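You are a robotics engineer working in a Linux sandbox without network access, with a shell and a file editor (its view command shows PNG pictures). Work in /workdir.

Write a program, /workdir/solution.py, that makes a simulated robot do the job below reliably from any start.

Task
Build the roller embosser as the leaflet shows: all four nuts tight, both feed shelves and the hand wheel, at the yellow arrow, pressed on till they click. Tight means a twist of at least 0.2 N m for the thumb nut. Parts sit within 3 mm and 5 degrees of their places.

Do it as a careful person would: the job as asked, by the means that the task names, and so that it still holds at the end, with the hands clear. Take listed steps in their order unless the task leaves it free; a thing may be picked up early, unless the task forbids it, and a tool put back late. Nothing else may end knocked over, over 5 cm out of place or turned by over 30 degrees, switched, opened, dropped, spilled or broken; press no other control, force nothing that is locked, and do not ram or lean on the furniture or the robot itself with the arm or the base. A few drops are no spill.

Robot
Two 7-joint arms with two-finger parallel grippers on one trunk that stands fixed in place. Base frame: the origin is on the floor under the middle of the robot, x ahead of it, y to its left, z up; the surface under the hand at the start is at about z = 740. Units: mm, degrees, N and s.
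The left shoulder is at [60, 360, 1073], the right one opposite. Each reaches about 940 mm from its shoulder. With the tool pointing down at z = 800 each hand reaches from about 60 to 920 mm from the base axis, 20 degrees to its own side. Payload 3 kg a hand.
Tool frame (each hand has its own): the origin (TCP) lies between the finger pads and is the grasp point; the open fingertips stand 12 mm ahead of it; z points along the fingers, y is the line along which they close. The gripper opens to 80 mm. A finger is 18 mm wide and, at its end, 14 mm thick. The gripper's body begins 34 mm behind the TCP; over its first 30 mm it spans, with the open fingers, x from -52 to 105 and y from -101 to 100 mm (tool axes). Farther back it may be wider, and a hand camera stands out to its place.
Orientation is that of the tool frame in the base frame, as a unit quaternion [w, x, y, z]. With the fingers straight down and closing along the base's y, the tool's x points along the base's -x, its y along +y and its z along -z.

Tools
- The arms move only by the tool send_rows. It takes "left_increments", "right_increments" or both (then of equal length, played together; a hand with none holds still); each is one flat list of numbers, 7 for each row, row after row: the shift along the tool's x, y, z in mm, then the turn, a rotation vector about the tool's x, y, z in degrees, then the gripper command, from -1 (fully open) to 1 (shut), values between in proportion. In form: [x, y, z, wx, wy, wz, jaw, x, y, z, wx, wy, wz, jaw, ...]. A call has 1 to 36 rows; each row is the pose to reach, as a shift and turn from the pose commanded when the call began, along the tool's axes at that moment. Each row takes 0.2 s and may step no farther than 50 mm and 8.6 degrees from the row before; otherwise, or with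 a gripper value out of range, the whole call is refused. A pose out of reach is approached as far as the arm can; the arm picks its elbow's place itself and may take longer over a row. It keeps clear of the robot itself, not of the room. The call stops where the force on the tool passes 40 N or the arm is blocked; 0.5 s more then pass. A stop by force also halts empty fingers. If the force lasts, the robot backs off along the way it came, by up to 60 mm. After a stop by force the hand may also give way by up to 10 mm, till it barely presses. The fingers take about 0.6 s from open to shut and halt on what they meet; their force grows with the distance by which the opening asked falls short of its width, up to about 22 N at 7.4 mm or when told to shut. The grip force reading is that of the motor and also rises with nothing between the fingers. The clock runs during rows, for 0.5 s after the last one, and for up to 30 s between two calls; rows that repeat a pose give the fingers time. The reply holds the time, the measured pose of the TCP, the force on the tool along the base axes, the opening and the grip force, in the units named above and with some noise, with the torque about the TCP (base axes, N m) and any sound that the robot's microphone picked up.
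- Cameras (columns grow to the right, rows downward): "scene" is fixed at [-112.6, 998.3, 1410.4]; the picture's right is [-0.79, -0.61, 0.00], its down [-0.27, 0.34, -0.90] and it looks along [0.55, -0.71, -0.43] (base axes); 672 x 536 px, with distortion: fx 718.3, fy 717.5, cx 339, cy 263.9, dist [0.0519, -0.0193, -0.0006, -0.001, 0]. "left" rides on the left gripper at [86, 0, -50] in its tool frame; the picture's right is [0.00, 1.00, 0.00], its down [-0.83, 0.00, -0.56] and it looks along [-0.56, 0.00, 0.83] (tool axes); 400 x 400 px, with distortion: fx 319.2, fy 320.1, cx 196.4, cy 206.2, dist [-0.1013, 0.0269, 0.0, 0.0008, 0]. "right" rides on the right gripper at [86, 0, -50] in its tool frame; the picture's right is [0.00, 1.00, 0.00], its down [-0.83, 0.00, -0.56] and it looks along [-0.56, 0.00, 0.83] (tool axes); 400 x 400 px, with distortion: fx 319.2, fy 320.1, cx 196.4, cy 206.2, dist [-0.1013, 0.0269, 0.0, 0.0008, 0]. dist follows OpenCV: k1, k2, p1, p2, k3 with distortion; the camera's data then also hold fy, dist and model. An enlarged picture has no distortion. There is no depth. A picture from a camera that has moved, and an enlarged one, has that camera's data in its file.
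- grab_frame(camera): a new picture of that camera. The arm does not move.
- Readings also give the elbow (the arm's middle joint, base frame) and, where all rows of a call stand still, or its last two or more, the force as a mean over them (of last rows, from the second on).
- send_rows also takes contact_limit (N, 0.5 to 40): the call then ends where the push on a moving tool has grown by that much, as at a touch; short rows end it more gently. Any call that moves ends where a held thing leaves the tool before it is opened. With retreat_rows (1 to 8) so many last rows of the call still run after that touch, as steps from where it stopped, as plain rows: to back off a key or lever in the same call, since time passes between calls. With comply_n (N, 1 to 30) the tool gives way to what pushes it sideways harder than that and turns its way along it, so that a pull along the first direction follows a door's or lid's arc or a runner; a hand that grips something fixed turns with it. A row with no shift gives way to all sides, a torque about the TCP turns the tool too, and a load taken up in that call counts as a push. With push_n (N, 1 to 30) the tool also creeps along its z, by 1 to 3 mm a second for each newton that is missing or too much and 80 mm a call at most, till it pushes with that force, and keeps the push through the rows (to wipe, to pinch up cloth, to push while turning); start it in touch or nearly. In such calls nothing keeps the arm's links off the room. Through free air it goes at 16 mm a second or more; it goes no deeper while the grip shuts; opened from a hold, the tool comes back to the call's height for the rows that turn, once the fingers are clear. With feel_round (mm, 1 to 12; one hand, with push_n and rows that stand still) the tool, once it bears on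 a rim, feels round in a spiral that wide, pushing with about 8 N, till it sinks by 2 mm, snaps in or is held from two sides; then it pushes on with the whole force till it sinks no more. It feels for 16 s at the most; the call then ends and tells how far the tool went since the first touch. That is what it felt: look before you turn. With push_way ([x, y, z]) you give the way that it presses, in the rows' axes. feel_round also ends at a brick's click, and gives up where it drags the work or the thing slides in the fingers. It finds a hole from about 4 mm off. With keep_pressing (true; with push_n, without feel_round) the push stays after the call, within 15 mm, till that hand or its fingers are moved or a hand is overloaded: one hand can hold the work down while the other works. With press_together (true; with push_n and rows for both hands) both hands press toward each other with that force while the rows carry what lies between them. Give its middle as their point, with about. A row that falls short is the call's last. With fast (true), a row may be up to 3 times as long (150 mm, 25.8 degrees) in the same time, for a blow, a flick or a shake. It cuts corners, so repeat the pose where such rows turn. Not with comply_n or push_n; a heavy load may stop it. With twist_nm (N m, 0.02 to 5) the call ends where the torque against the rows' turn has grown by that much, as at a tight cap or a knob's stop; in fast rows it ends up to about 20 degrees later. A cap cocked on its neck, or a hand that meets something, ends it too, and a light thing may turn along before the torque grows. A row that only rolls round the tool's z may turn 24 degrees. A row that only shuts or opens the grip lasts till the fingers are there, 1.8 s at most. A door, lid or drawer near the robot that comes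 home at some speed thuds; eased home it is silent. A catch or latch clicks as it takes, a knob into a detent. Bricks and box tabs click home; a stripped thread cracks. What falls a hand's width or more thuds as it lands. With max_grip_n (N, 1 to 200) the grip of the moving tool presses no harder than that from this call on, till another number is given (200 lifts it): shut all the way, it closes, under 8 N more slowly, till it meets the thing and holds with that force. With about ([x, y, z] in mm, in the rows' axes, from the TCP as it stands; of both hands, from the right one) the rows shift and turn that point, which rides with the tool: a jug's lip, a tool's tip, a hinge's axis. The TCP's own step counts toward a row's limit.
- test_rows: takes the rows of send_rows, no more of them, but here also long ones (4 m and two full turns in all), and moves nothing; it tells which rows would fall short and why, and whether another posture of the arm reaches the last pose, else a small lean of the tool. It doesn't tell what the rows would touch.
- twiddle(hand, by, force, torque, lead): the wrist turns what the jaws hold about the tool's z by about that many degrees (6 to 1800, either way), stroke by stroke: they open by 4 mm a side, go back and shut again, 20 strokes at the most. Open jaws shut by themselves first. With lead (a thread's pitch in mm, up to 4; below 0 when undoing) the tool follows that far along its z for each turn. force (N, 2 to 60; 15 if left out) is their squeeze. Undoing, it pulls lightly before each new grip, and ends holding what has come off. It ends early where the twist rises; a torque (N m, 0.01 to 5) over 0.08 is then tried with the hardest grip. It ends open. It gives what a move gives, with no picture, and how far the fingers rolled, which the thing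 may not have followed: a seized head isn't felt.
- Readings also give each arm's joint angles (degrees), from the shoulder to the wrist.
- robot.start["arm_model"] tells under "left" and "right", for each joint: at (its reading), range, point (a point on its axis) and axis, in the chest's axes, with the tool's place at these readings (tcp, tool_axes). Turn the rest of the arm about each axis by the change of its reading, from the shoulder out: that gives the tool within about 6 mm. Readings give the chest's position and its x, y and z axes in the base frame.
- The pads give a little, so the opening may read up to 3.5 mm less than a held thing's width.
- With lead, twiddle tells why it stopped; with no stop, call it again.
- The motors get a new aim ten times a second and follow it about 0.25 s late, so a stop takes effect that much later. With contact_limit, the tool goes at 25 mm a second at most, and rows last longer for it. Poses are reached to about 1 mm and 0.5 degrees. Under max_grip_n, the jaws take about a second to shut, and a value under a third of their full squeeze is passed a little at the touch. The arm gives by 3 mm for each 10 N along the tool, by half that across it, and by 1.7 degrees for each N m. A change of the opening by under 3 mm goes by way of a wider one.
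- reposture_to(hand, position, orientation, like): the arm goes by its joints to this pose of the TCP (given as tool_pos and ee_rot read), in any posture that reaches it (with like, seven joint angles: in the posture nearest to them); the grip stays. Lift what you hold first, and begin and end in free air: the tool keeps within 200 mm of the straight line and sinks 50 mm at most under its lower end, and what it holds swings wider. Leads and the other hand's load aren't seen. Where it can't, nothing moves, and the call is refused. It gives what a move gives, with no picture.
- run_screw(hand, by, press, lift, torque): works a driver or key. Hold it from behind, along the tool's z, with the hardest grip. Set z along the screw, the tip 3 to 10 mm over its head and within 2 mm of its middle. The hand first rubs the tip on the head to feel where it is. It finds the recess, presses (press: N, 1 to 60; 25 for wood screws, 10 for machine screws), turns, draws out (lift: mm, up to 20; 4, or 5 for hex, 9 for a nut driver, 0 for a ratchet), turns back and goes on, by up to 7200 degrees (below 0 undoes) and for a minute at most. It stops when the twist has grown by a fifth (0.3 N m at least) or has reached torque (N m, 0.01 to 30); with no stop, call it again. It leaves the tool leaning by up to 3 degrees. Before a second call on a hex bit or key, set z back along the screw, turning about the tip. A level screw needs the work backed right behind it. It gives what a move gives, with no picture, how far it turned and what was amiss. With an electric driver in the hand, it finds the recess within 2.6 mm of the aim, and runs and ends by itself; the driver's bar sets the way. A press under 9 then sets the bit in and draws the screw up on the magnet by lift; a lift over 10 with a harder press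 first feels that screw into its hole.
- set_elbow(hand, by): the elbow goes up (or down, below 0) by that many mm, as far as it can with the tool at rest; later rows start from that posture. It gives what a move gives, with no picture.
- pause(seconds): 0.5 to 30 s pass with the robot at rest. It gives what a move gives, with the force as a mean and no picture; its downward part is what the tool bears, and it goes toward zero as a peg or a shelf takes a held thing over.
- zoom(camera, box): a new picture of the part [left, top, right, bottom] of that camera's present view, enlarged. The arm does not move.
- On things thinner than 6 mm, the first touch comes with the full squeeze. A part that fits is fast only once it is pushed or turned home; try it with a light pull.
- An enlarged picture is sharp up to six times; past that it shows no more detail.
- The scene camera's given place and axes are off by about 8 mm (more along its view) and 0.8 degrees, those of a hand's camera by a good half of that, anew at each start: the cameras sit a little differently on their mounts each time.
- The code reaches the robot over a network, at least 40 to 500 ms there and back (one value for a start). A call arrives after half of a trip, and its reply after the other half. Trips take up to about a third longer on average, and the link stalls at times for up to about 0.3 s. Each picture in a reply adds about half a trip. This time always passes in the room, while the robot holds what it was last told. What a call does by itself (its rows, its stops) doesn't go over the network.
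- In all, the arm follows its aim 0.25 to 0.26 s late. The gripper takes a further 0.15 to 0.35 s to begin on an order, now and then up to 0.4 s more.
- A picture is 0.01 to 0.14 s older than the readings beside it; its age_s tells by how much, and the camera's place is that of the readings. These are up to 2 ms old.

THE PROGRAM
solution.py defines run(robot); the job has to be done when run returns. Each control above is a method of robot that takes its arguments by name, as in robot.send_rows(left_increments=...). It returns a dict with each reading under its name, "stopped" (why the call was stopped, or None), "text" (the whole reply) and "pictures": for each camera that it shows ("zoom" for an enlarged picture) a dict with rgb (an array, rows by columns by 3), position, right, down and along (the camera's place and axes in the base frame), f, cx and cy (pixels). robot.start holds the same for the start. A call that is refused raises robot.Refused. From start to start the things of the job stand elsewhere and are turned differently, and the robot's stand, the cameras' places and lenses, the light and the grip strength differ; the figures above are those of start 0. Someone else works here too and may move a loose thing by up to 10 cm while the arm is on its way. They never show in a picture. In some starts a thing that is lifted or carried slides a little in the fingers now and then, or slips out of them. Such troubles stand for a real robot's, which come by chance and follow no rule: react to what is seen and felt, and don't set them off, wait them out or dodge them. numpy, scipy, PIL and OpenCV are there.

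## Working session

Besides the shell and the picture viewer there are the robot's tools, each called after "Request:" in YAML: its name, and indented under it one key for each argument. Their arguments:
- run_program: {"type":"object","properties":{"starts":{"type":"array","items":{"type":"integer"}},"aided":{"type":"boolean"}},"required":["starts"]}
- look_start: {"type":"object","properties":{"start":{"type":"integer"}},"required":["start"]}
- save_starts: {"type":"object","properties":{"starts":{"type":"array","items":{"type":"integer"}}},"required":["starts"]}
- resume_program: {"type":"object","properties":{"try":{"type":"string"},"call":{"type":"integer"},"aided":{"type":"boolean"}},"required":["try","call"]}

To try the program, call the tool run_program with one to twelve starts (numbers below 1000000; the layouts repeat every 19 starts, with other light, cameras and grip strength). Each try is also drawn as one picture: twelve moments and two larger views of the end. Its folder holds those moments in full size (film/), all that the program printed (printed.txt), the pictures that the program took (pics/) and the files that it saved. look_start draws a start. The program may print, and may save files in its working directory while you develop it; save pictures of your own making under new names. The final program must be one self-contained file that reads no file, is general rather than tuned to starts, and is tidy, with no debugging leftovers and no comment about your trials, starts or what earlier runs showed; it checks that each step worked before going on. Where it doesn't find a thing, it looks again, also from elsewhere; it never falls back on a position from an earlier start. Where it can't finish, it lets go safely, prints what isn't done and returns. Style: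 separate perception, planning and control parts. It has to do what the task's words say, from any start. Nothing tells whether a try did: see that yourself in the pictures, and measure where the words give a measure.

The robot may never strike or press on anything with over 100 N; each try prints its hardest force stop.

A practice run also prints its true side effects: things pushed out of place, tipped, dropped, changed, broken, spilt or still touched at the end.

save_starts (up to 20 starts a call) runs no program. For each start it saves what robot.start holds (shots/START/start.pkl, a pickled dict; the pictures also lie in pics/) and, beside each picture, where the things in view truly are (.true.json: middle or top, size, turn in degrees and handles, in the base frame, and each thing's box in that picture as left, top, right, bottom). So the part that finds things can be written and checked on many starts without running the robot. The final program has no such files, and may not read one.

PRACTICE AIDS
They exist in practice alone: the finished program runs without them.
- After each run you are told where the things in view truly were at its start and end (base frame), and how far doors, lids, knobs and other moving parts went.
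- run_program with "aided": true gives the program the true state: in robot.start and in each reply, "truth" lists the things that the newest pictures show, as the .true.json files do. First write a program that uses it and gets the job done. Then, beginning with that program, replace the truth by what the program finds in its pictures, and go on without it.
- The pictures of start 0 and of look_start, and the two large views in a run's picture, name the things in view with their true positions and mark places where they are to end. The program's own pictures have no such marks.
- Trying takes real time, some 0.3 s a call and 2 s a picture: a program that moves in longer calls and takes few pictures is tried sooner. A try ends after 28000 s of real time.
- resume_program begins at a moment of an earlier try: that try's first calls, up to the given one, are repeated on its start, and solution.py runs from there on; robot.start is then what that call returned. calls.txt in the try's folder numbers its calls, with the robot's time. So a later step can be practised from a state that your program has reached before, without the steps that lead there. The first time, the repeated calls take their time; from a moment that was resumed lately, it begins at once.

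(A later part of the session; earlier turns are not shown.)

View /workdir/tmp/s.png

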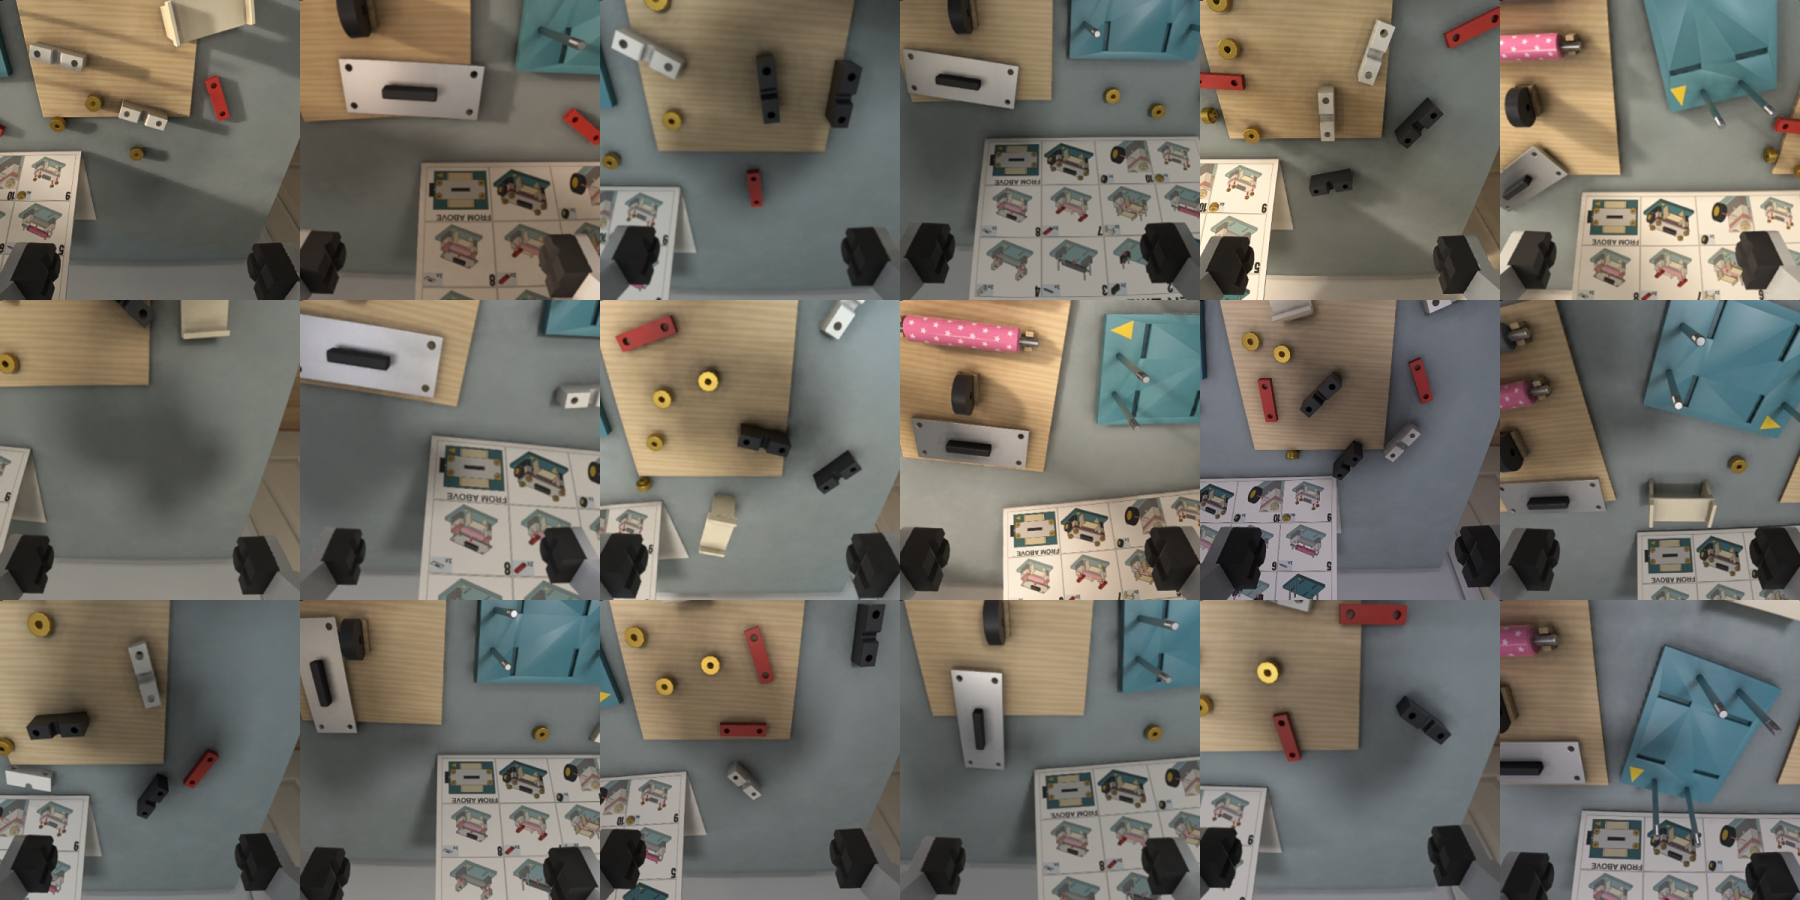

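```bash
cd /workdir && ls -la . src exp tmp runs && cat src/a_geometry.py
```

```text
.:
total 48
drwxr-xr-x  9 agent agent 4096 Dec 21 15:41 .
drwxr-xr-x 22 root  root  4096 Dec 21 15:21 ..
drwxr-xr-x  2 agent agent 4096 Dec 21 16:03 exp
drwxr-xr-x  2 agent agent 4096 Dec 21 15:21 pics
drwxr-xr-x 12 agent agent 4096 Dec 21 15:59 runs
drwxr-xr-x 21 agent agent 4096 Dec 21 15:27 shots
-rw-r--r--  1 agent agent 5674 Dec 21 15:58 solution.py
drwxr-xr-x  2 agent agent 4096 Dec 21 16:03 src
drwxr-xr-x  3 agent agent 4096 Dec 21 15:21 start0
drwxr-xr-x  2 agent agent 4096 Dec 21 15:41 tmp

exp:
total 52
drwxr-xr-x 2 agent agent 4096 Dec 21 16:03 .
drwxr-xr-x 9 agent agent 4096 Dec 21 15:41 ..
-rw-r--r-- 1 agent agent 1714 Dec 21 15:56 colstat.py
-rw-r--r-- 1 agent agent  639 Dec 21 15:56 data.py
-rw-r--r-- 1 agent agent 3629 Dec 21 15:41 fit0.py
-rw-r--r-- 1 agent agent 2151 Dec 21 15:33 lib0.py
-rw-r--r-- 1 agent agent 1848 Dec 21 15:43 lib1.py
-rw-r--r-- 1 agent agent 1459 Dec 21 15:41 m_base.py
-rw-r--r-- 1 agent agent  428 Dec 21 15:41 m_chk.py
-rw-r--r-- 1 agent agent 2117 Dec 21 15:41 m_parts.py
-rw-r--r-- 1 agent agent 2205 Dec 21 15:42 m_parts2.py
-rw-r--r-- 1 agent agent  686 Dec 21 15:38 sheet.py
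-rw-r--r-- 1 agent agent 2122 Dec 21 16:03 t_cal.py

runs:
total 48
drwxr-xr-x 12 agent agent 4096 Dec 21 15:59 .
drwxr-xr-x  9 agent agent 4096 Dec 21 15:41 ..
drwxr-xr-x  4 agent agent 4096 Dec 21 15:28 002_start8
drwxr-xr-x  3 agent agent 4096 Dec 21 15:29 003_start8
drwxr-xr-x  4 agent agent 4096 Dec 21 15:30 004_start8
drwxr-xr-x  4 agent agent 4096 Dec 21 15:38 005_start8
drwxr-xr-x  4 agent agent 4096 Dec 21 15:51 006_start8
drwxr-xr-x  4 agent agent 4096 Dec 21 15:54 007_start0
drwxr-xr-x  4 agent agent 4096 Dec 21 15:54 007_start14
drwxr-xr-x  4 agent agent 4096 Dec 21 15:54 007_start2
drwxr-xr-x  4 agent agent 4096 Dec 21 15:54 007_start6
drwxr-xr-x  4 agent agent 4096 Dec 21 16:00 008_start8

src:
total 40
drwxr-xr-x 2 agent agent  4096 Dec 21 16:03 .
drwxr-xr-x 9 agent agent  4096 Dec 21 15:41 ..
-rw-r--r-- 1 agent agent  6278 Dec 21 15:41 a_geometry.py
-rw-r--r-- 1 agent agent  3918 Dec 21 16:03 b_parts.py
-rw-r--r-- 1 agent agent 19276 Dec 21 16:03 c_vision.py

tmp:
total 23028
drwxr-xr-x 2 agent agent    4096 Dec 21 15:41 .
drwxr-xr-x 9 agent agent    4096 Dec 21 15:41 ..
-rw-r--r-- 1 agent agent     457 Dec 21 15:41 M8.pkl
-rw-r--r-- 1 agent agent   45912 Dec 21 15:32 allT.pkl
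-rw-r--r-- 1 agent agent 2478032 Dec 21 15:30 leaf0.png
-rw-r--r-- 1 agent agent 2379620 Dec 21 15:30 leaf1.png
-rw-r--r-- 1 agent agent 2359924 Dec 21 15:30 leaf2.png
-rw-r--r-- 1 agent agent 2051043 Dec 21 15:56 s.png
-rw-r--r-- 1 agent agent 2092547 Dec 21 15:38 s1.png
-rw-r--r-- 1 agent agent 2599889 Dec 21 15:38 s2.png
-rw-r--r-- 1 agent agent 3019316 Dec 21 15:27 sc0.png
-rw-r--r-- 1 agent agent 3045808 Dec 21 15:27 sc12.png
-rw-r--r-- 1 agent agent  495815 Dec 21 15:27 sc18.png
-rw-r--r-- 1 agent agent 2980916 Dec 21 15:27 sc6.png
import itertools

import cv2
import numpy as np
from scipy.spatial.transform import Rotation

# ======================================================================
# Geometry: rigid poses as 4 x 4 matrices, convex solids, edge models
# ======================================================================

EX, EY, EZ = np.eye(3)


def unit(v):
    v = np.asarray(v, float)
    return v / np.maximum(np.linalg.norm(v, axis=-1, keepdims=True), 1e-12)


def turn(axis, degrees):
    return Rotation.from_rotvec(unit(axis) * np.radians(degrees)).as_matrix()


def rotvec(R):
    return Rotation.from_matrix(R).as_rotvec(degrees=True)


def pose(p=(0, 0, 0), R=None):
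    T = np.eye(4)
    T[:3, 3] = p
    if R is not None:
        T[:3, :3] = R
    return T


def inverse(T):
    return pose(-T[:3, :3].T @ T[:3, 3], T[:3, :3].T)


def apply(T, points):
    return np.asarray(points, float) @ T[:3, :3].T + T[:3, 3]


def shifted(T, d):
    return pose(T[:3, 3] + d, T[:3, :3])


def nudged(T, x):
    """T shifted by x[:3] (mm) and turned about its own origin by x[3:] (radians)."""
    return pose(T[:3, 3] + x[:3], Rotation.from_rotvec(x[3:]).as_matrix() @ T[:3, :3])


def offset(A, B):
    """The six numbers by which A is nudged to give B."""
    return np.r_[B[:3, 3] - A[:3, 3], np.radians(rotvec(B[:3, :3] @ A[:3, :3].T))]


def gap(A, B):
    """Distance (mm) and angle (degrees) between two poses."""
    x = offset(A, B)
    return np.linalg.norm(x[:3]), np.degrees(np.linalg.norm(x[3:]))


def between(A, B, share):
    return nudged(A, offset(A, B) * share)


def angle(a, b):
    return np.degrees(np.arccos(np.clip(unit(a) @ unit(b), -1, 1)))


def swing(a, b):
    """The smallest rotation that takes direction a to direction b."""
    axis = np.cross(a, b)
    if np.linalg.norm(axis) < 1e-9:
        axis = np.cross(a, EX if abs(unit(a)[0]) < 0.9 else EY)
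    return turn(axis, angle(a, b))


def heading(v):
    return np.degrees(np.arctan2(v[1], v[0]))


class Solid:
    """A convex body: corner points, and faces as normals . p <= limits."""

    def __init__(self, corners, normals):
        self.corners = np.asarray(corners, float)
        self.normals = np.asarray(normals, float)
        self.limits = (self.corners @ self.normals.T).max(0)
        self.middle = self.corners.mean(0)
        self.radius = np.linalg.norm(self.corners - self.middle, axis=1).max()

    def moved(self, T):
        return Solid(apply(T, self.corners), self.normals @ T[:3, :3].T)

    def distance(self, points):
        """A lower bound of the distance from the body, negative inside."""
        return (points @ self.normals.T - self.limits).max(-1)

    def hides(self, eye, points, skin=0.25):
        room = self.limits - skin - self.normals @ eye
        slope = (points - eye) @ self.normals.T
        t = room / np.where(np.abs(slope) < 1e-9, 1e-9, slope)
        enter = np.where(slope < 0, t, 0).max(1)
        leave = np.where(slope >= 0, t, 1).min(1)
        return enter < np.minimum(leave, 1)


def box(x, y, z):
    return Solid(list(itertools.product(x, y, z)), np.vstack([np.eye(3), -np.eye(3)]))


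def ring(centre, axis, radius, sides, phase=0.0):
    a = np.radians(phase + np.arange(sides) * 360 / sides)
    u, v = np.roll(axis, 1), np.roll(axis, 2)
    return np.asarray(centre, float) + radius * (np.outer(np.cos(a), u) + np.outer(np.sin(a), v))


def prism(centre, axis, radius, span, sides=16):
    corners = np.vstack([ring(centre + axis * s, axis, radius, sides) for s in span])
    return Solid(corners, np.vstack([ring((0, 0, 0), axis, 1, sides, 180 / sides), axis, -axis]))


class Shape:
    """A part as convex solids plus the edges that show in a picture."""

    def __init__(self, pitch):
        self.pitch = pitch
        self.solids, self.tubes = [], []
        self.points, self.tangents = np.zeros((0, 3)), np.zeros((0, 3))

    def _add(self, points, tangents):
        self.points = np.vstack([self.points, points])
        self.tangents = np.vstack([self.tangents, np.broadcast_to(unit(tangents), points.shape)])

    def line(self, a, b):
        a, b = np.asarray(a, float), np.asarray(b, float)
        n = max(1, int(round(np.linalg.norm(b - a) / self.pitch)))
        self._add(a + np.outer((np.arange(n) + 0.5) / n, b - a), b - a)

    def outline(self, corners, closed=True):
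        for i in range(len(corners) - (not closed)):
            self.line(corners[i], corners[(i + 1) % len(corners)])

    def circle(self, centre, axis, radius):
        points = ring(centre, axis, radius, max(16, int(round(6.28 * radius / self.pitch))))
        self._add(points, np.cross(axis, points - centre))

    def block(self, x, y, z):
        solid = box(x, y, z)
        self.solids.append(solid)
        for a, b in itertools.combinations(solid.corners, 2):
            if np.count_nonzero(a - b) == 1:
                self.line(a, b)

    def cylinder(self, centre, axis, radius, span, rims=(0, 1)):
        centre = np.asarray(centre, float)
        self.solids.append(prism(centre, axis, radius, span))
        n = max(2, int(round((span[1] - span[0]) / self.pitch)))
        along = span[0] + (np.arange(n) + 0.5) / n * (span[1] - span[0])
        self.tubes.append((centre + np.outer(along, axis), axis, radius))
        for end in rims:
            self.circle(centre + axis * span[end], axis, radius)

    def edges(self, eye):
        """Edge points and tangents, with the outlines of cylinders as seen from eye."""
        points, tangents = [self.points], [self.tangents]
        for spine, axis, radius in self.tubes:
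            out = eye - spine[0]
            out = out - axis * (out @ axis)
            c = min(radius / max(np.linalg.norm(out), 1e-9), 1.0)
            for side in (1, -1):
                rim = unit(out) * c + side * np.cross(axis, unit(out)) * np.sqrt(1 - c * c)
                points.append(spine + radius * rim)
                tangents.append(np.broadcast_to(axis, spine.shape))
        return np.vstack(points), np.vstack(tangents)

    def visible_edges(self, eye):
        points, tangents = self.edges(eye)
        seen = np.ones(len(points), bool)
        for solid in self.solids:
            seen[seen] = ~solid.hides(eye, points[seen])
        return points[seen], tangents[seen]
```

```bash
cd /workdir && cat src/b_parts.py src/c_vision.py
```

```text
from a_geometry import *  # module

# ======================================================================
# The kit and the hand (mm). The base's frame has its origin under the
# middle of the plate and its x along the yellow arrow.
# ======================================================================

TABLE_Z = 740.0
BOARD_THICKNESS = 8.0
POSTS = [(x, y) for x in (80, -80) for y in (26, -26)]
POST_TOP = 121.0
ORIGIN = np.zeros(3)
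ARROW = np.array([(66, -46, 16.5), (66, -68, 16.5), (94, -57, 16.5)])


def base_shape():
    s = Shape(3.0)
    s.block((-100, 100), (-75, 75), (0, 16))
    for x, y in POSTS:
        a, b = np.sign(x), np.sign(y)
        s.outline([(a * u, b * v, 16) for u, v in ((42, 22), (50, 22), (50, 64), (42, 64))])
        s.cylinder((x, y, 0), EZ, 3.95, (16, POST_TOP - 3), rims=())
    s.outline(ARROW)
    return s


def block_shape(height, notched):
    s, h = Shape(2.0), height / 2
    for y in (26, -26):
        s.circle(np.array((0, y, h)), EZ, 4.9)
        s.circle(np.array((0, y, -h)), EZ, 4.9)
    if not notched:
        s.block((-10, 10), (-37, 37), (-h, h))
        return s
    s.solids += [box((-10, 10), (-37, 37), (-h, h - 10.3)),
                 box((-10, 10), (5.4, 37), (-h, h)), box((-10, 10), (-37, -5.4), (-h, h))]
    side = [(37, -h), (37, h), (7, h), (5.4, h - 1.6), (5.4, h - 4.9), (4.7, h - 7.6), (2.7, h - 9.6)]
    side += [(0, h - 10.3)] + [(-y, z) for y, z in side[::-1]]
    for x in (10, -10):
        s.outline([(x, y, z) for y, z in side])
    for y, z in side[:3] + side[-3:]:
        s.line((-10, y, z), (10, y, z))
    return s


def roller_shape(long_end):
    s = Shape(3.0)
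    s.cylinder(ORIGIN, EX, 15, (-68, 68))
    s.cylinder(ORIGIN, EX, 5, (68, long_end), rims=(1,))
    s.cylinder(ORIGIN, EX, 5, (-91.5, -68), rims=(0,))
    return s


def shelf_shape():
    s = Shape(2.5)
    s.block((-48.9, 48.9), (-24.9, 24.9), (17.8, 20.9))
    for x in ((43.1, 48.9), (-48.9, -43.1)):
        s.block(x, (-24.9, 24.9), (20.9, 32.8))
        s.block(x, (-19.8, 19.8), (-33, 17.8))
    return s


def bridge_shape():
    s = Shape(3.0)
    s.block((-92, 92), (-37, 37), (-4, 4))
    s.block((-34.5, 34.5), (-5.9, 5.9), (4, 23.6))
    for x, y in POSTS:
        s.circle(np.array((x, y, 4)), EZ, 4.85)
        s.circle(np.array((x, y, -4)), EZ, 4.85)
    return s


def nut_shape():
    s = Shape(1.5)
    s.solids.append(prism(ORIGIN, EZ, 13, (-4, 8), 12))
    s.cylinder(ORIGIN, EZ, 12.8, (-4, 8))
    s.solids.pop()
    s.cylinder(ORIGIN, EZ, 8, (-8, -4), rims=(0,))
    s.circle(EZ * 8, EZ, 4.3)
    s.circle(EZ * -8, EZ, 4.3)
    return s


def wheel_shape():
    s = Shape(2.0)
    s.cylinder(ORIGIN, EX, 27, (-9, 9))
    s.circle(EX * 9.1, EX, 14)
    s.circle(EX * -9, EX, 5.3)
    return s


SHAPES = {
    "base": base_shape(),
    "black": block_shape(36, True),
    "white": block_shape(30, True),
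    "red": block_shape(12, False),
    "grey": roller_shape(91.5),
    "pink": roller_shape(113.5),
    "shelf": shelf_shape(),
    "bridge": bridge_shape(),
    "nut": nut_shape(),
    "wheel": wheel_shape(),
}


def hand_shape(opening):
    """The gripper, its camera and the wrist, in the tool frame."""
    s, w = Shape(4.0), opening / 2
    for side in (1, -1):
        s.block((-9.5, 9.5), sorted((side * w, side * (w + 15))), (-9, 12))
        s.block((-10, 10), sorted((side * (w + 7), side * (w + 21))), (-18, -9))
        s.block((-11, 11), sorted((side * (w + 10), side * (w + 27))), (-35, -18))
    s.pitch = 8.0
    s.block((-21, 21), (-103, 103), (-75, -35))
    s.block((-32, 32), (-106, 106), (-130, -75))
    s.block((-52, -21), (-16, 16), (-86, -47))
    s.block((76, 105), (-15, 15), (-86, -50))
    s.block((105, 112), (-15, 15), (-80, -60))
    s.block((30, 76), (-6, 6), (-102, -72))
    s.pitch = 16.0
    s.block((-80, 80), (-80, 80), (-160, -112))
    s.block((-50, 50), (-50, 50), (-260, -160))
    return s
from b_parts import *  # module

# ======================================================================
# Perception: pictures, fitting a part's edges, searching the table
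# ======================================================================

# Ranges of warmth, greenness (log ratios, the table being zero) and
# log brightness against the picture's median.
ANY = (-9, 9)
COLOURS = {
    "base": ((-9, -0.16), (-0.02, 9), ANY),
    "black": ((-0.25, 0.5), (-0.16, 0.07), (-9, -0.45)),
    "white": ((-0.02, 0.3), (-0.08, 0.015), (-0.45, 9)),
    "red": ((0.55, 9), (-9, -0.2), ANY),
    "grey": ((-0.25, 0.22), (-0.1, 0.01), (-1.2, 0.15)),
    "pink": ((0.0, 0.7), (-9, -0.12), ANY),
    "shelf": ((0.12, 0.38), (-0.02, 0.07), (-0.45, 9)),
    "bridge": ((-0.15, 0.3), (-0.1, 0.01), ANY),
    "nut": ((0.62, 9), (0.08, 9), ANY),
    "wheel": ((-0.25, 0.5), (-0.16, 0.07), (-9, -0.4)),
    "wood": ((0.32, 0.75), (-0.04, 0.09), (-0.8, 9)),
    "leaflet": ((-0.05, 0.4), (-0.08, 0.04), (-0.6, 9)),
}
COLOUR_SLACK = (0.07, 0.035, 0.25)


def tones(rgb):
    log = np.log(cv2.GaussianBlur(rgb.astype(np.float32), (0, 0), 1.0) + 4)
    r, g, b = cv2.split(log)
    return np.dstack([r - b, g - (r + b) / 2, (r + g + b) / 3])


def sample(image, pixels):
    pixels = pixels.astype(np.float32)
    return cv2.remap(image, pixels[..., 0], pixels[..., 1], cv2.INTER_LINEAR)


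class Camera:
    """What is learnt about one camera: its error on the mount and its colour cast."""

    def __init__(self):
        self.error = np.eye(4)
        self.cast = np.zeros(2)

    def balance(self, pictures):
        t = np.vstack([tones(p.rgb)[::3, ::3].reshape(-1, 3) for p in pictures])
        t = t[(np.abs(t[:, 0]) < 0.22) & (np.abs(t[:, 1] - 0.02) < 0.06) & (t[:, 2] > 4.2)]
        if len(t) > 500:
            self.cast = np.array([np.percentile(t[:, 0], 40), np.median(t[:, 1])])


class Picture:
    def __init__(self, data, camera, fingers=()):
        self.rgb, self.camera, self.fingers = data["rgb"], camera, list(fingers)
        axes = np.column_stack([data["right"], data["down"], data["along"]])
        self.reported = pose(data["position"], Rotation.from_matrix(axes).as_matrix())
        self.focal = np.array([data["f"], data.get("fy", data["f"])])
        self.centre = np.array([data["cx"], data["cy"]])
        self.dist = np.array(data.get("dist", np.zeros(5)), float)
        self.size = np.array(self.rgb.shape[1::-1])
        r, g, b = cv2.split(cv2.GaussianBlur(self.rgb.astype(np.float32), (0, 0), 0.8))
        light = (r + g + b) / 3
        self.features = np.dstack([light, 1.2 * (r - b), 2.0 * (g - (r + b) / 2)])
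        scale = 8 * (cv2.GaussianBlur(light, (0, 0), 4)[..., None] + 20)
        self.gx = cv2.Sobel(self.features, -1, 1, 0) / scale
        self.gy = cv2.Sobel(self.features, -1, 0, 1) / scale
        self._likeness = {}

    @property
    def place(self):
        return self.reported @ self.camera.error

    def project(self, points):
        """Pixels and depths of points in the base frame."""
        place = self.place
        q = (points - place[:3, 3]) @ place[:3, :3]
        depth = np.maximum(q[..., 2], 1.0)
        x, y = np.clip(q[..., 0] / depth, -2, 2), np.clip(q[..., 1] / depth, -2, 2)
        if self.dist.any():
            k1, k2, p1, p2, k3 = self.dist
            r = x * x + y * y
            x, y = (x * k + 2 * p1 * x * y + p2 * (r + 2 * x * x),
                    y * k + p1 * (r + 2 * y * y) + 2 * p2 * x * y)
        return np.stack([x, y], -1) * self.focal + self.centre, depth

    def on_level(self, pixels, z):
        """Where the rays through pixels meet the level plane at height z."""
        matrix = np.array([[self.focal[0], 0, self.centre[0]], [0, self.focal[1], self.centre[1]], [0, 0, 1]])
        flat = cv2.undistortPoints(np.asarray(pixels, float).reshape(-1, 1, 2), matrix, self.dist)[:, 0]
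        rays = np.column_stack([flat, np.ones(len(flat))]) @ self.place[:3, :3].T
        eye = self.place[:3, 3]
        return eye + rays * ((z - eye[2]) / np.minimum(rays[:, 2:], -0.05))

    def holds(self, pixels, margin=3):
        return ((pixels > margin) & (pixels < self.size - 1 - margin)).all(-1)

    def shows(self, points, blinds=()):
        seen = self.holds(self.project(points)[0])
        eye = self.place[:3, 3]
        for solid in self.fingers + list(blinds):
            if seen.any():
                seen[seen] = ~solid.hides(eye, points[seen], skin=-0.5)
        return seen

    def likeness(self, colour):
        """For each pixel, from 0 to 1, how well it has the named colour."""
        if colour not in self._likeness:
            t = tones(self.rgb)
            t -= np.r_[self.camera.cast, np.percentile(t[..., 2], 60)].astype(np.float32)
            like = np.ones(t.shape[:2], np.float32)
            for i, (low, high) in enumerate(COLOURS[colour]):
                inside = np.minimum(t[..., i] - low, high - t[..., i])
                like *= np.clip(0.7 + inside / COLOUR_SLACK[i], 0, 1)
            self._likeness[colour] = like
        return self._likeness[colour]

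    def open_view(self):
        """1 where the fingers leave the view free."""
        free = np.ones(self.rgb.shape[:2], np.float32)
        for solid in self.fingers:
            corners = self.project(solid.corners)[0].astype(np.int32)
            cv2.fillConvexPoly(free, cv2.convexHull(corners), 0)
        return cv2.erode(free, np.ones((13, 13)), borderValue=0)

    def find_edges(self, pixels, normals, reach):
        """Offset along each normal to the likeliest edge, and that edge's strength from 0 to 1."""
        steps = np.linspace(-1, 1, 2 * int(np.clip(3 * reach, 5, 24)) + 1) * max(2 * reach, 2.5)
        track = pixels[:, None] + steps[None, :, None] * normals[:, None]
        gx, gy = sample(self.gx, track), sample(self.gy, track)
        nx, ny = normals.astype(np.float32).T[:, :, None, None]
        across = np.sqrt(((gx * nx + gy * ny) ** 2).sum(2))
        along = np.sqrt(((gy * nx - gx * ny) ** 2).sum(2))
        peak = across > 2 * along
        peak[:, 1:-1] &= (across[:, 1:-1] >= across[:, :-2]) & (across[:, 1:-1] > across[:, 2:])
        peak[:, [0, -1]] = False
        merit = peak * across / (across + 0.06) * np.exp(-0.5 * (steps / reach) ** 2)
        i, k = np.arange(len(pixels)), merit.argmax(1).clip(1, len(steps) - 2)
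        a, b, c = across[i, k - 1], across[i, k], across[i, k + 1]
        shift = ((a - c) / np.minimum(2 * (a + c - 2 * b), -1e-9)).clip(-1, 1)
        return steps[k] + shift * (steps[1] - steps[0]), peak[i, k] * b * b / (b * b + 0.03 ** 2)


class Match:
    """A shape's visible edge points, each paired with an edge in one picture."""

    def __init__(self, picture, shape, place, reach, blinds=()):
        self.picture = picture
        local, tangents = shape.visible_edges(apply(inverse(place), picture.place[:3, 3]))
        points = apply(place, local)
        pixels, depth = picture.project(points)
        run = picture.project(points + 0.1 * tangents @ place[:3, :3].T)[0] - pixels
        share = np.linalg.norm(run, axis=1) * 10 * depth / picture.focal[0]
        seen = picture.shows(points, blinds) & (share > 0.3)
        self.local, self.count = local[seen], int(seen.sum())
        self.share = self.count / max(1, np.count_nonzero(share > 0.3))
        if self.count:
            self.pixel_mm = depth[seen].mean() / picture.focal[0]
            self.normals = unit(run[seen])[:, ::-1] * (-1, 1)
            self.reach = max(reach / self.pixel_mm, 1.3)
            self.miss, self.strength = picture.find_edges(pixels[seen], self.normals, self.reach)
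            self.found = pixels[seen] + self.miss[:, None] * self.normals

    def equations(self, place):
        """Points, the way each should move, by how many mm, and the weight of that."""
        points = apply(place, self.local)
        pixels, depth = self.picture.project(points)
        miss = ((self.found - pixels) * self.normals).sum(1)
        flat = (pixels - self.picture.centre) / self.picture.focal
        ways = np.column_stack([self.normals, -(self.normals * flat).sum(1)]) @ self.picture.place[:3, :3].T
        weight = self.strength / (1 + (2 * self.miss / self.reach) ** 2)
        weight *= min(1, 40 / self.count) / (0.3 ** 2 + (0.5 * self.pixel_mm) ** 2)
        return points, ways, miss * depth / self.picture.focal[0], weight

    def agreement(self):
        """How well each point lies on an edge, from 0 to 1."""
        return self.strength * np.exp(-0.5 * (self.miss / max(1.0, 0.45 / self.pixel_mm)) ** 2)


def stiffness(shift, degrees, axes=np.eye(3)):
    """The weight of a prior with these spreads along and about the given axes."""
    spread = np.r_[np.ones(3) * shift, np.radians(np.ones(3) * degrees)]
    frame = np.kron(np.eye(2), axes)
    return frame @ np.diag(spread ** -2.0) @ frame.T


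LOOSE = stiffness(8, 12)
FLAT = stiffness((30, 30, 0.3), (0.05, 0.05, 20))


def fit(shape, start, pictures, prior=LOOSE, reaches=(4, 3, 2, 1.2, 0.8, 0.5), blinds=()):
    """Moves a shape till its edges lie on those of the pictures. Gives the pose and its quality."""
    place = start
    for reach in reaches:
        lhs, rhs = prior.copy(), prior @ offset(place, start)
        for match in (Match(p, shape, place, reach, blinds) for p in pictures):
            if match.count:
                points, ways, miss, weight = match.equations(place)
                rows = np.hstack([ways, np.cross(points - place[:3, 3], ways)])
                lhs += rows.T @ (rows * weight[:, None])
                rhs += rows.T @ (weight * miss)
        place = nudged(place, np.linalg.solve(lhs, rhs))
    return place, quality(shape, place, pictures, blinds)


def quality(shape, place, pictures, blinds=()):
    """The share of a shape's visible edges that the pictures bear out."""
    matches = [m for m in (Match(p, shape, place, 0.6, blinds) for p in pictures) if m.count > 8]
    if not matches:
        return 0.0
    return float(np.average([m.agreement().mean() for m in matches], weights=[m.share for m in matches]))


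def calibrate(camera, sightings, base, table_spread):
    """Finds a hand camera's error on its mount, and the base's pose, from the base as
    seen in several pictures. Each sighting is a picture and the pose fitted in it alone."""
    shape, start = SHAPES["base"], base
    prior = np.zeros((12, 12))
    prior[:6, :6] = stiffness((50, 50, table_spread), (0.05, 0.05, 20))
    prior[6:, 6:] = stiffness(6, 0.7)
    matches = [Match(p, shape, alone, 1.0) for p, alone in sightings]
    for reach in (None, None, 2.0, 1.2, 0.8, 0.6, 0.6):
        if reach:
            matches = [Match(p, shape, base, reach) for p, _ in sightings]
        lhs, rhs = prior.copy(), prior @ np.r_[offset(base, start), offset(camera.error, np.eye(4))]
        for match in matches:
            points, ways, miss, weight = match.equations(base)
            axes, eye = match.picture.reported[:3, :3], match.picture.place[:3, 3]
            rows = np.hstack([ways, np.cross(points - base[:3, 3], ways),
                              -ways @ axes, -np.cross(points - eye, ways) @ axes])
            lhs += rows.T @ (rows * weight[:, None])
            rhs += rows.T @ (weight * miss)
        step = np.linalg.solve(lhs, rhs)
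        base, camera.error = nudged(base, step[:6]), nudged(camera.error, step[6:])
    return base, quality(shape, base, [p for p, _ in sightings])


class Stencil:
    """What a shape, lying one way up, shows from above: level edges and points of its top."""

    def __init__(self, shape, R, highest=90):
        corners = np.vstack([s.corners for s in shape.solids]) @ R.T
        self.R, self.rise = R, -corners[:, 2].min()
        points, tangents = shape.edges(R.T @ EZ * 1000)
        keep = (np.abs(tangents @ R[2]) < 0.5) & (points @ R[2] + self.rise < highest)
        for lean in (EX, -EX, EY, -EY):
            for solid in shape.solids:
                keep &= ~solid.hides(R.T @ (EZ + 0.12 * lean) * 1000, points, skin=0.4)
        chosen = np.flatnonzero(keep)
        chosen = chosen[np.linspace(0, len(chosen) - 1, min(len(chosen), 64)).astype(int)]
        self.points, self.tangents = points[chosen] @ R.T, tangents[chosen] @ R.T
        tops = surface(shape, R.T @ EZ * 1000) @ R.T
        tops = tops[tops[:, 2] + self.rise < highest]
        self.tops = tops[np.linspace(0, len(tops) - 1, min(len(tops), 14)).astype(int)]


def surface(shape, eye):
    """Points spread over the part of a shape's surface that faces the eye."""
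    spots = []
    for solid in shape.solids:
        low, high = solid.corners.min(0), solid.corners.max(0)
        count = int(np.clip(np.prod(np.sort(high - low)[1:]) / 40, 2, 60))
        spread = (np.arange(1, count + 1)[:, None] * (0.8192, 0.6710, 0.5497)) % 1
        inner = low + (high - low) * (0.12 + 0.76 * spread)
        inner = inner[solid.distance(inner) < 0]
        slope = unit(eye - inner) @ solid.normals.T
        room = solid.limits - inner @ solid.normals.T
        spots.append(inner + unit(eye - inner) * np.where(slope > 1e-6, room / np.maximum(slope, 1e-6), 1e9).min(1)[:, None])
    spots = np.vstack(spots)
    for solid in shape.solids:
        spots = spots[~solid.hides(eye, spots)]
    return spots


def colour_share(shape, place, pictures, colour, blinds=()):
    """The share of a shape's visible surface that has the named colour."""
    values = []
    for p in pictures:
        spots = apply(place, surface(shape, apply(inverse(place), p.place[:3, 3])))
        spots = spots[p.shows(spots, blinds)]
        if len(spots):
            values.append(sample(p.likeness(colour), p.project(spots)[0][None])[0])
    return float(np.concatenate(values).mean()) if values else 0.0


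class Sweep:
    """Level edges and colours that the pictures agree on, layer by layer above the table."""

    CELL, LAYER, WAYS, BORDER = 2.5, 4.0, 8, 88

    def __init__(self, pictures, low, high):
        self.corner = np.asarray(low, float)[:2] - self.BORDER * self.CELL
        self.inner = np.ceil((np.asarray(high, float)[:2] - np.asarray(low, float)[:2]) / self.CELL).astype(int)
        self.cells = self.inner + 2 * self.BORDER
        self.views = []
        for p in pictures:
            power = (p.gx ** 2 + p.gy ** 2).sum(2)
            self.views.append((p, p.open_view(), power / (power + 0.04 ** 2)))
        self._maps, self._edges, self._colours = {}, {}, {}

    def _rectified(self, layer):
        """For each picture: its window of cells, its pixel for each cell, and its weight there."""
        if layer not in self._maps:
            z, found = layer * self.LAYER, []
            for p, free, strength in self.views:
                rim = p.on_level(list(itertools.product(*np.linspace(0, p.size, 3).T)), z)[:, :2]
                a, b = (np.clip((e - self.corner) / self.CELL, 0, self.cells).astype(int)
                        for e in (rim.min(0), rim.max(0)))
                if (b - a).min() < 4:
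                    continue
                xy = (np.mgrid[a[0]:b[0], a[1]:b[1]].transpose(1, 2, 0)) * self.CELL + self.corner
                pixels, depth = p.project(np.dstack([xy, np.full(xy.shape[:2], z)]))
                steep = (p.place[2, 3] - z) / np.hypot(np.linalg.norm(xy - p.place[:2, 3], axis=2), p.place[2, 3] - z)
                weight = sample(free, pixels) * np.minimum(p.focal[0] / depth, 1.5) ** 2 * steep ** 3
                window = np.s_[a[0]:b[0], a[1]:b[1]]
                found.append((p, strength, window, pixels.astype(np.float32), weight.astype(np.float32)))
            total = np.full(self.cells, 0.02, np.float32)
            for _, _, window, _, weight in found:
                total[window] += weight
            self._maps[layer] = [(*v[:4], v[4] / total[v[2]]) for v in found]
        return self._maps[layer]

    def edges(self, layer):
        if layer not in self._edges:
            layers = np.zeros((self.WAYS, *self.cells), np.float32)
            for p, strength, window, pixels, weight in self._rectified(layer):
                fine = cv2.resize(pixels, None, fx=2, fy=2)
                flat = cv2.GaussianBlur(sample(p.features, fine), (0, 0), 0.7)
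                gx, gy = cv2.Sobel(flat, -1, 0, 1), cv2.Sobel(flat, -1, 1, 0)
                ones = np.ones((1, 3))
                c, s = cv2.transform(gy * gy - gx * gx, ones), cv2.transform(-2 * gx * gy, ones)
                gain = sample(strength, fine) / (c * c + s * s + 1e-6)
                for k in range(self.WAYS):
                    a = 2 * np.pi * k / self.WAYS
                    along = np.maximum(cv2.addWeighted(c, np.cos(a), s, np.sin(a), 0), 0)
                    wide = cv2.dilate(along * along * gain, np.ones((3, 3)))
                    layers[k][window] += weight * cv2.resize(wide, weight.shape[::-1], interpolation=cv2.INTER_AREA)
            self._edges[layer] = [(255 * (e - 0.6 * cv2.blur(e, (7, 7))).clip(0, 1)).astype(np.uint8) for e in layers]
        return self._edges[layer]

    def colour(self, layer, name):
        if (layer, name) not in self._colours:
            total = np.zeros(self.cells, np.float32)
            for p, _, window, pixels, weight in self._rectified(layer):
                total[window] += weight * sample(p.likeness(name), pixels)
            self._colours[layer, name] = (255 * total).astype(np.uint8)
        return self._colours[layer, name]

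    def _gather(self, planes, points):
        total = np.zeros(self.inner, np.uint16)
        steps = np.rint(points[:, :2] / self.CELL).astype(int).clip(-self.BORDER, self.BORDER) + self.BORDER
        for plane, (i, j) in zip(planes, steps):
            total += plane[i:i + self.inner[0], j:j + self.inner[1]]
        return total.astype(np.float32) / (255 * len(planes))

    def search(self, stencil, colour, yaws, heights, count):
        """The best places for a stencil whose origin is at one of the heights, as (score, pose)."""
        best, which = np.zeros(self.inner, np.float32), np.zeros(self.inner, int)
        trials = list(itertools.product(yaws, heights))
        for n, (yaw, z) in enumerate(trials):
            R = turn(EZ, yaw)
            points, tangents, tops = stencil.points @ R.T, stencil.tangents @ R.T, stencil.tops @ R.T
            ways = np.rint(np.arctan2(tangents[:, 1], tangents[:, 0]) / np.pi * self.WAYS).astype(int) % self.WAYS
            layers = np.rint((points[:, 2] + z) / self.LAYER).astype(int)
            score = self._gather([self.edges(a)[k] for a, k in zip(layers, ways)], points)
            layers = 2 * np.rint((tops[:, 2] + z) / self.LAYER / 2).astype(int)
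            score *= self._gather([self.colour(a, colour) for a in layers], tops)
            which[score > best] = n
            np.maximum(best, score, out=best)
        found = []
        while len(found) < count and best.max() > 0.03:
            i, j = np.unravel_index(best.argmax(), best.shape)
            yaw, z = trials[which[i, j]]
            xy = self.corner + (np.array([i, j]) + self.BORDER) * self.CELL
            found.append((float(best[i, j]), pose((*xy, z), turn(EZ, yaw) @ stencil.R)))
            best[max(0, i - 7):i + 8, max(0, j - 7):j + 8] = 0
        return found
```

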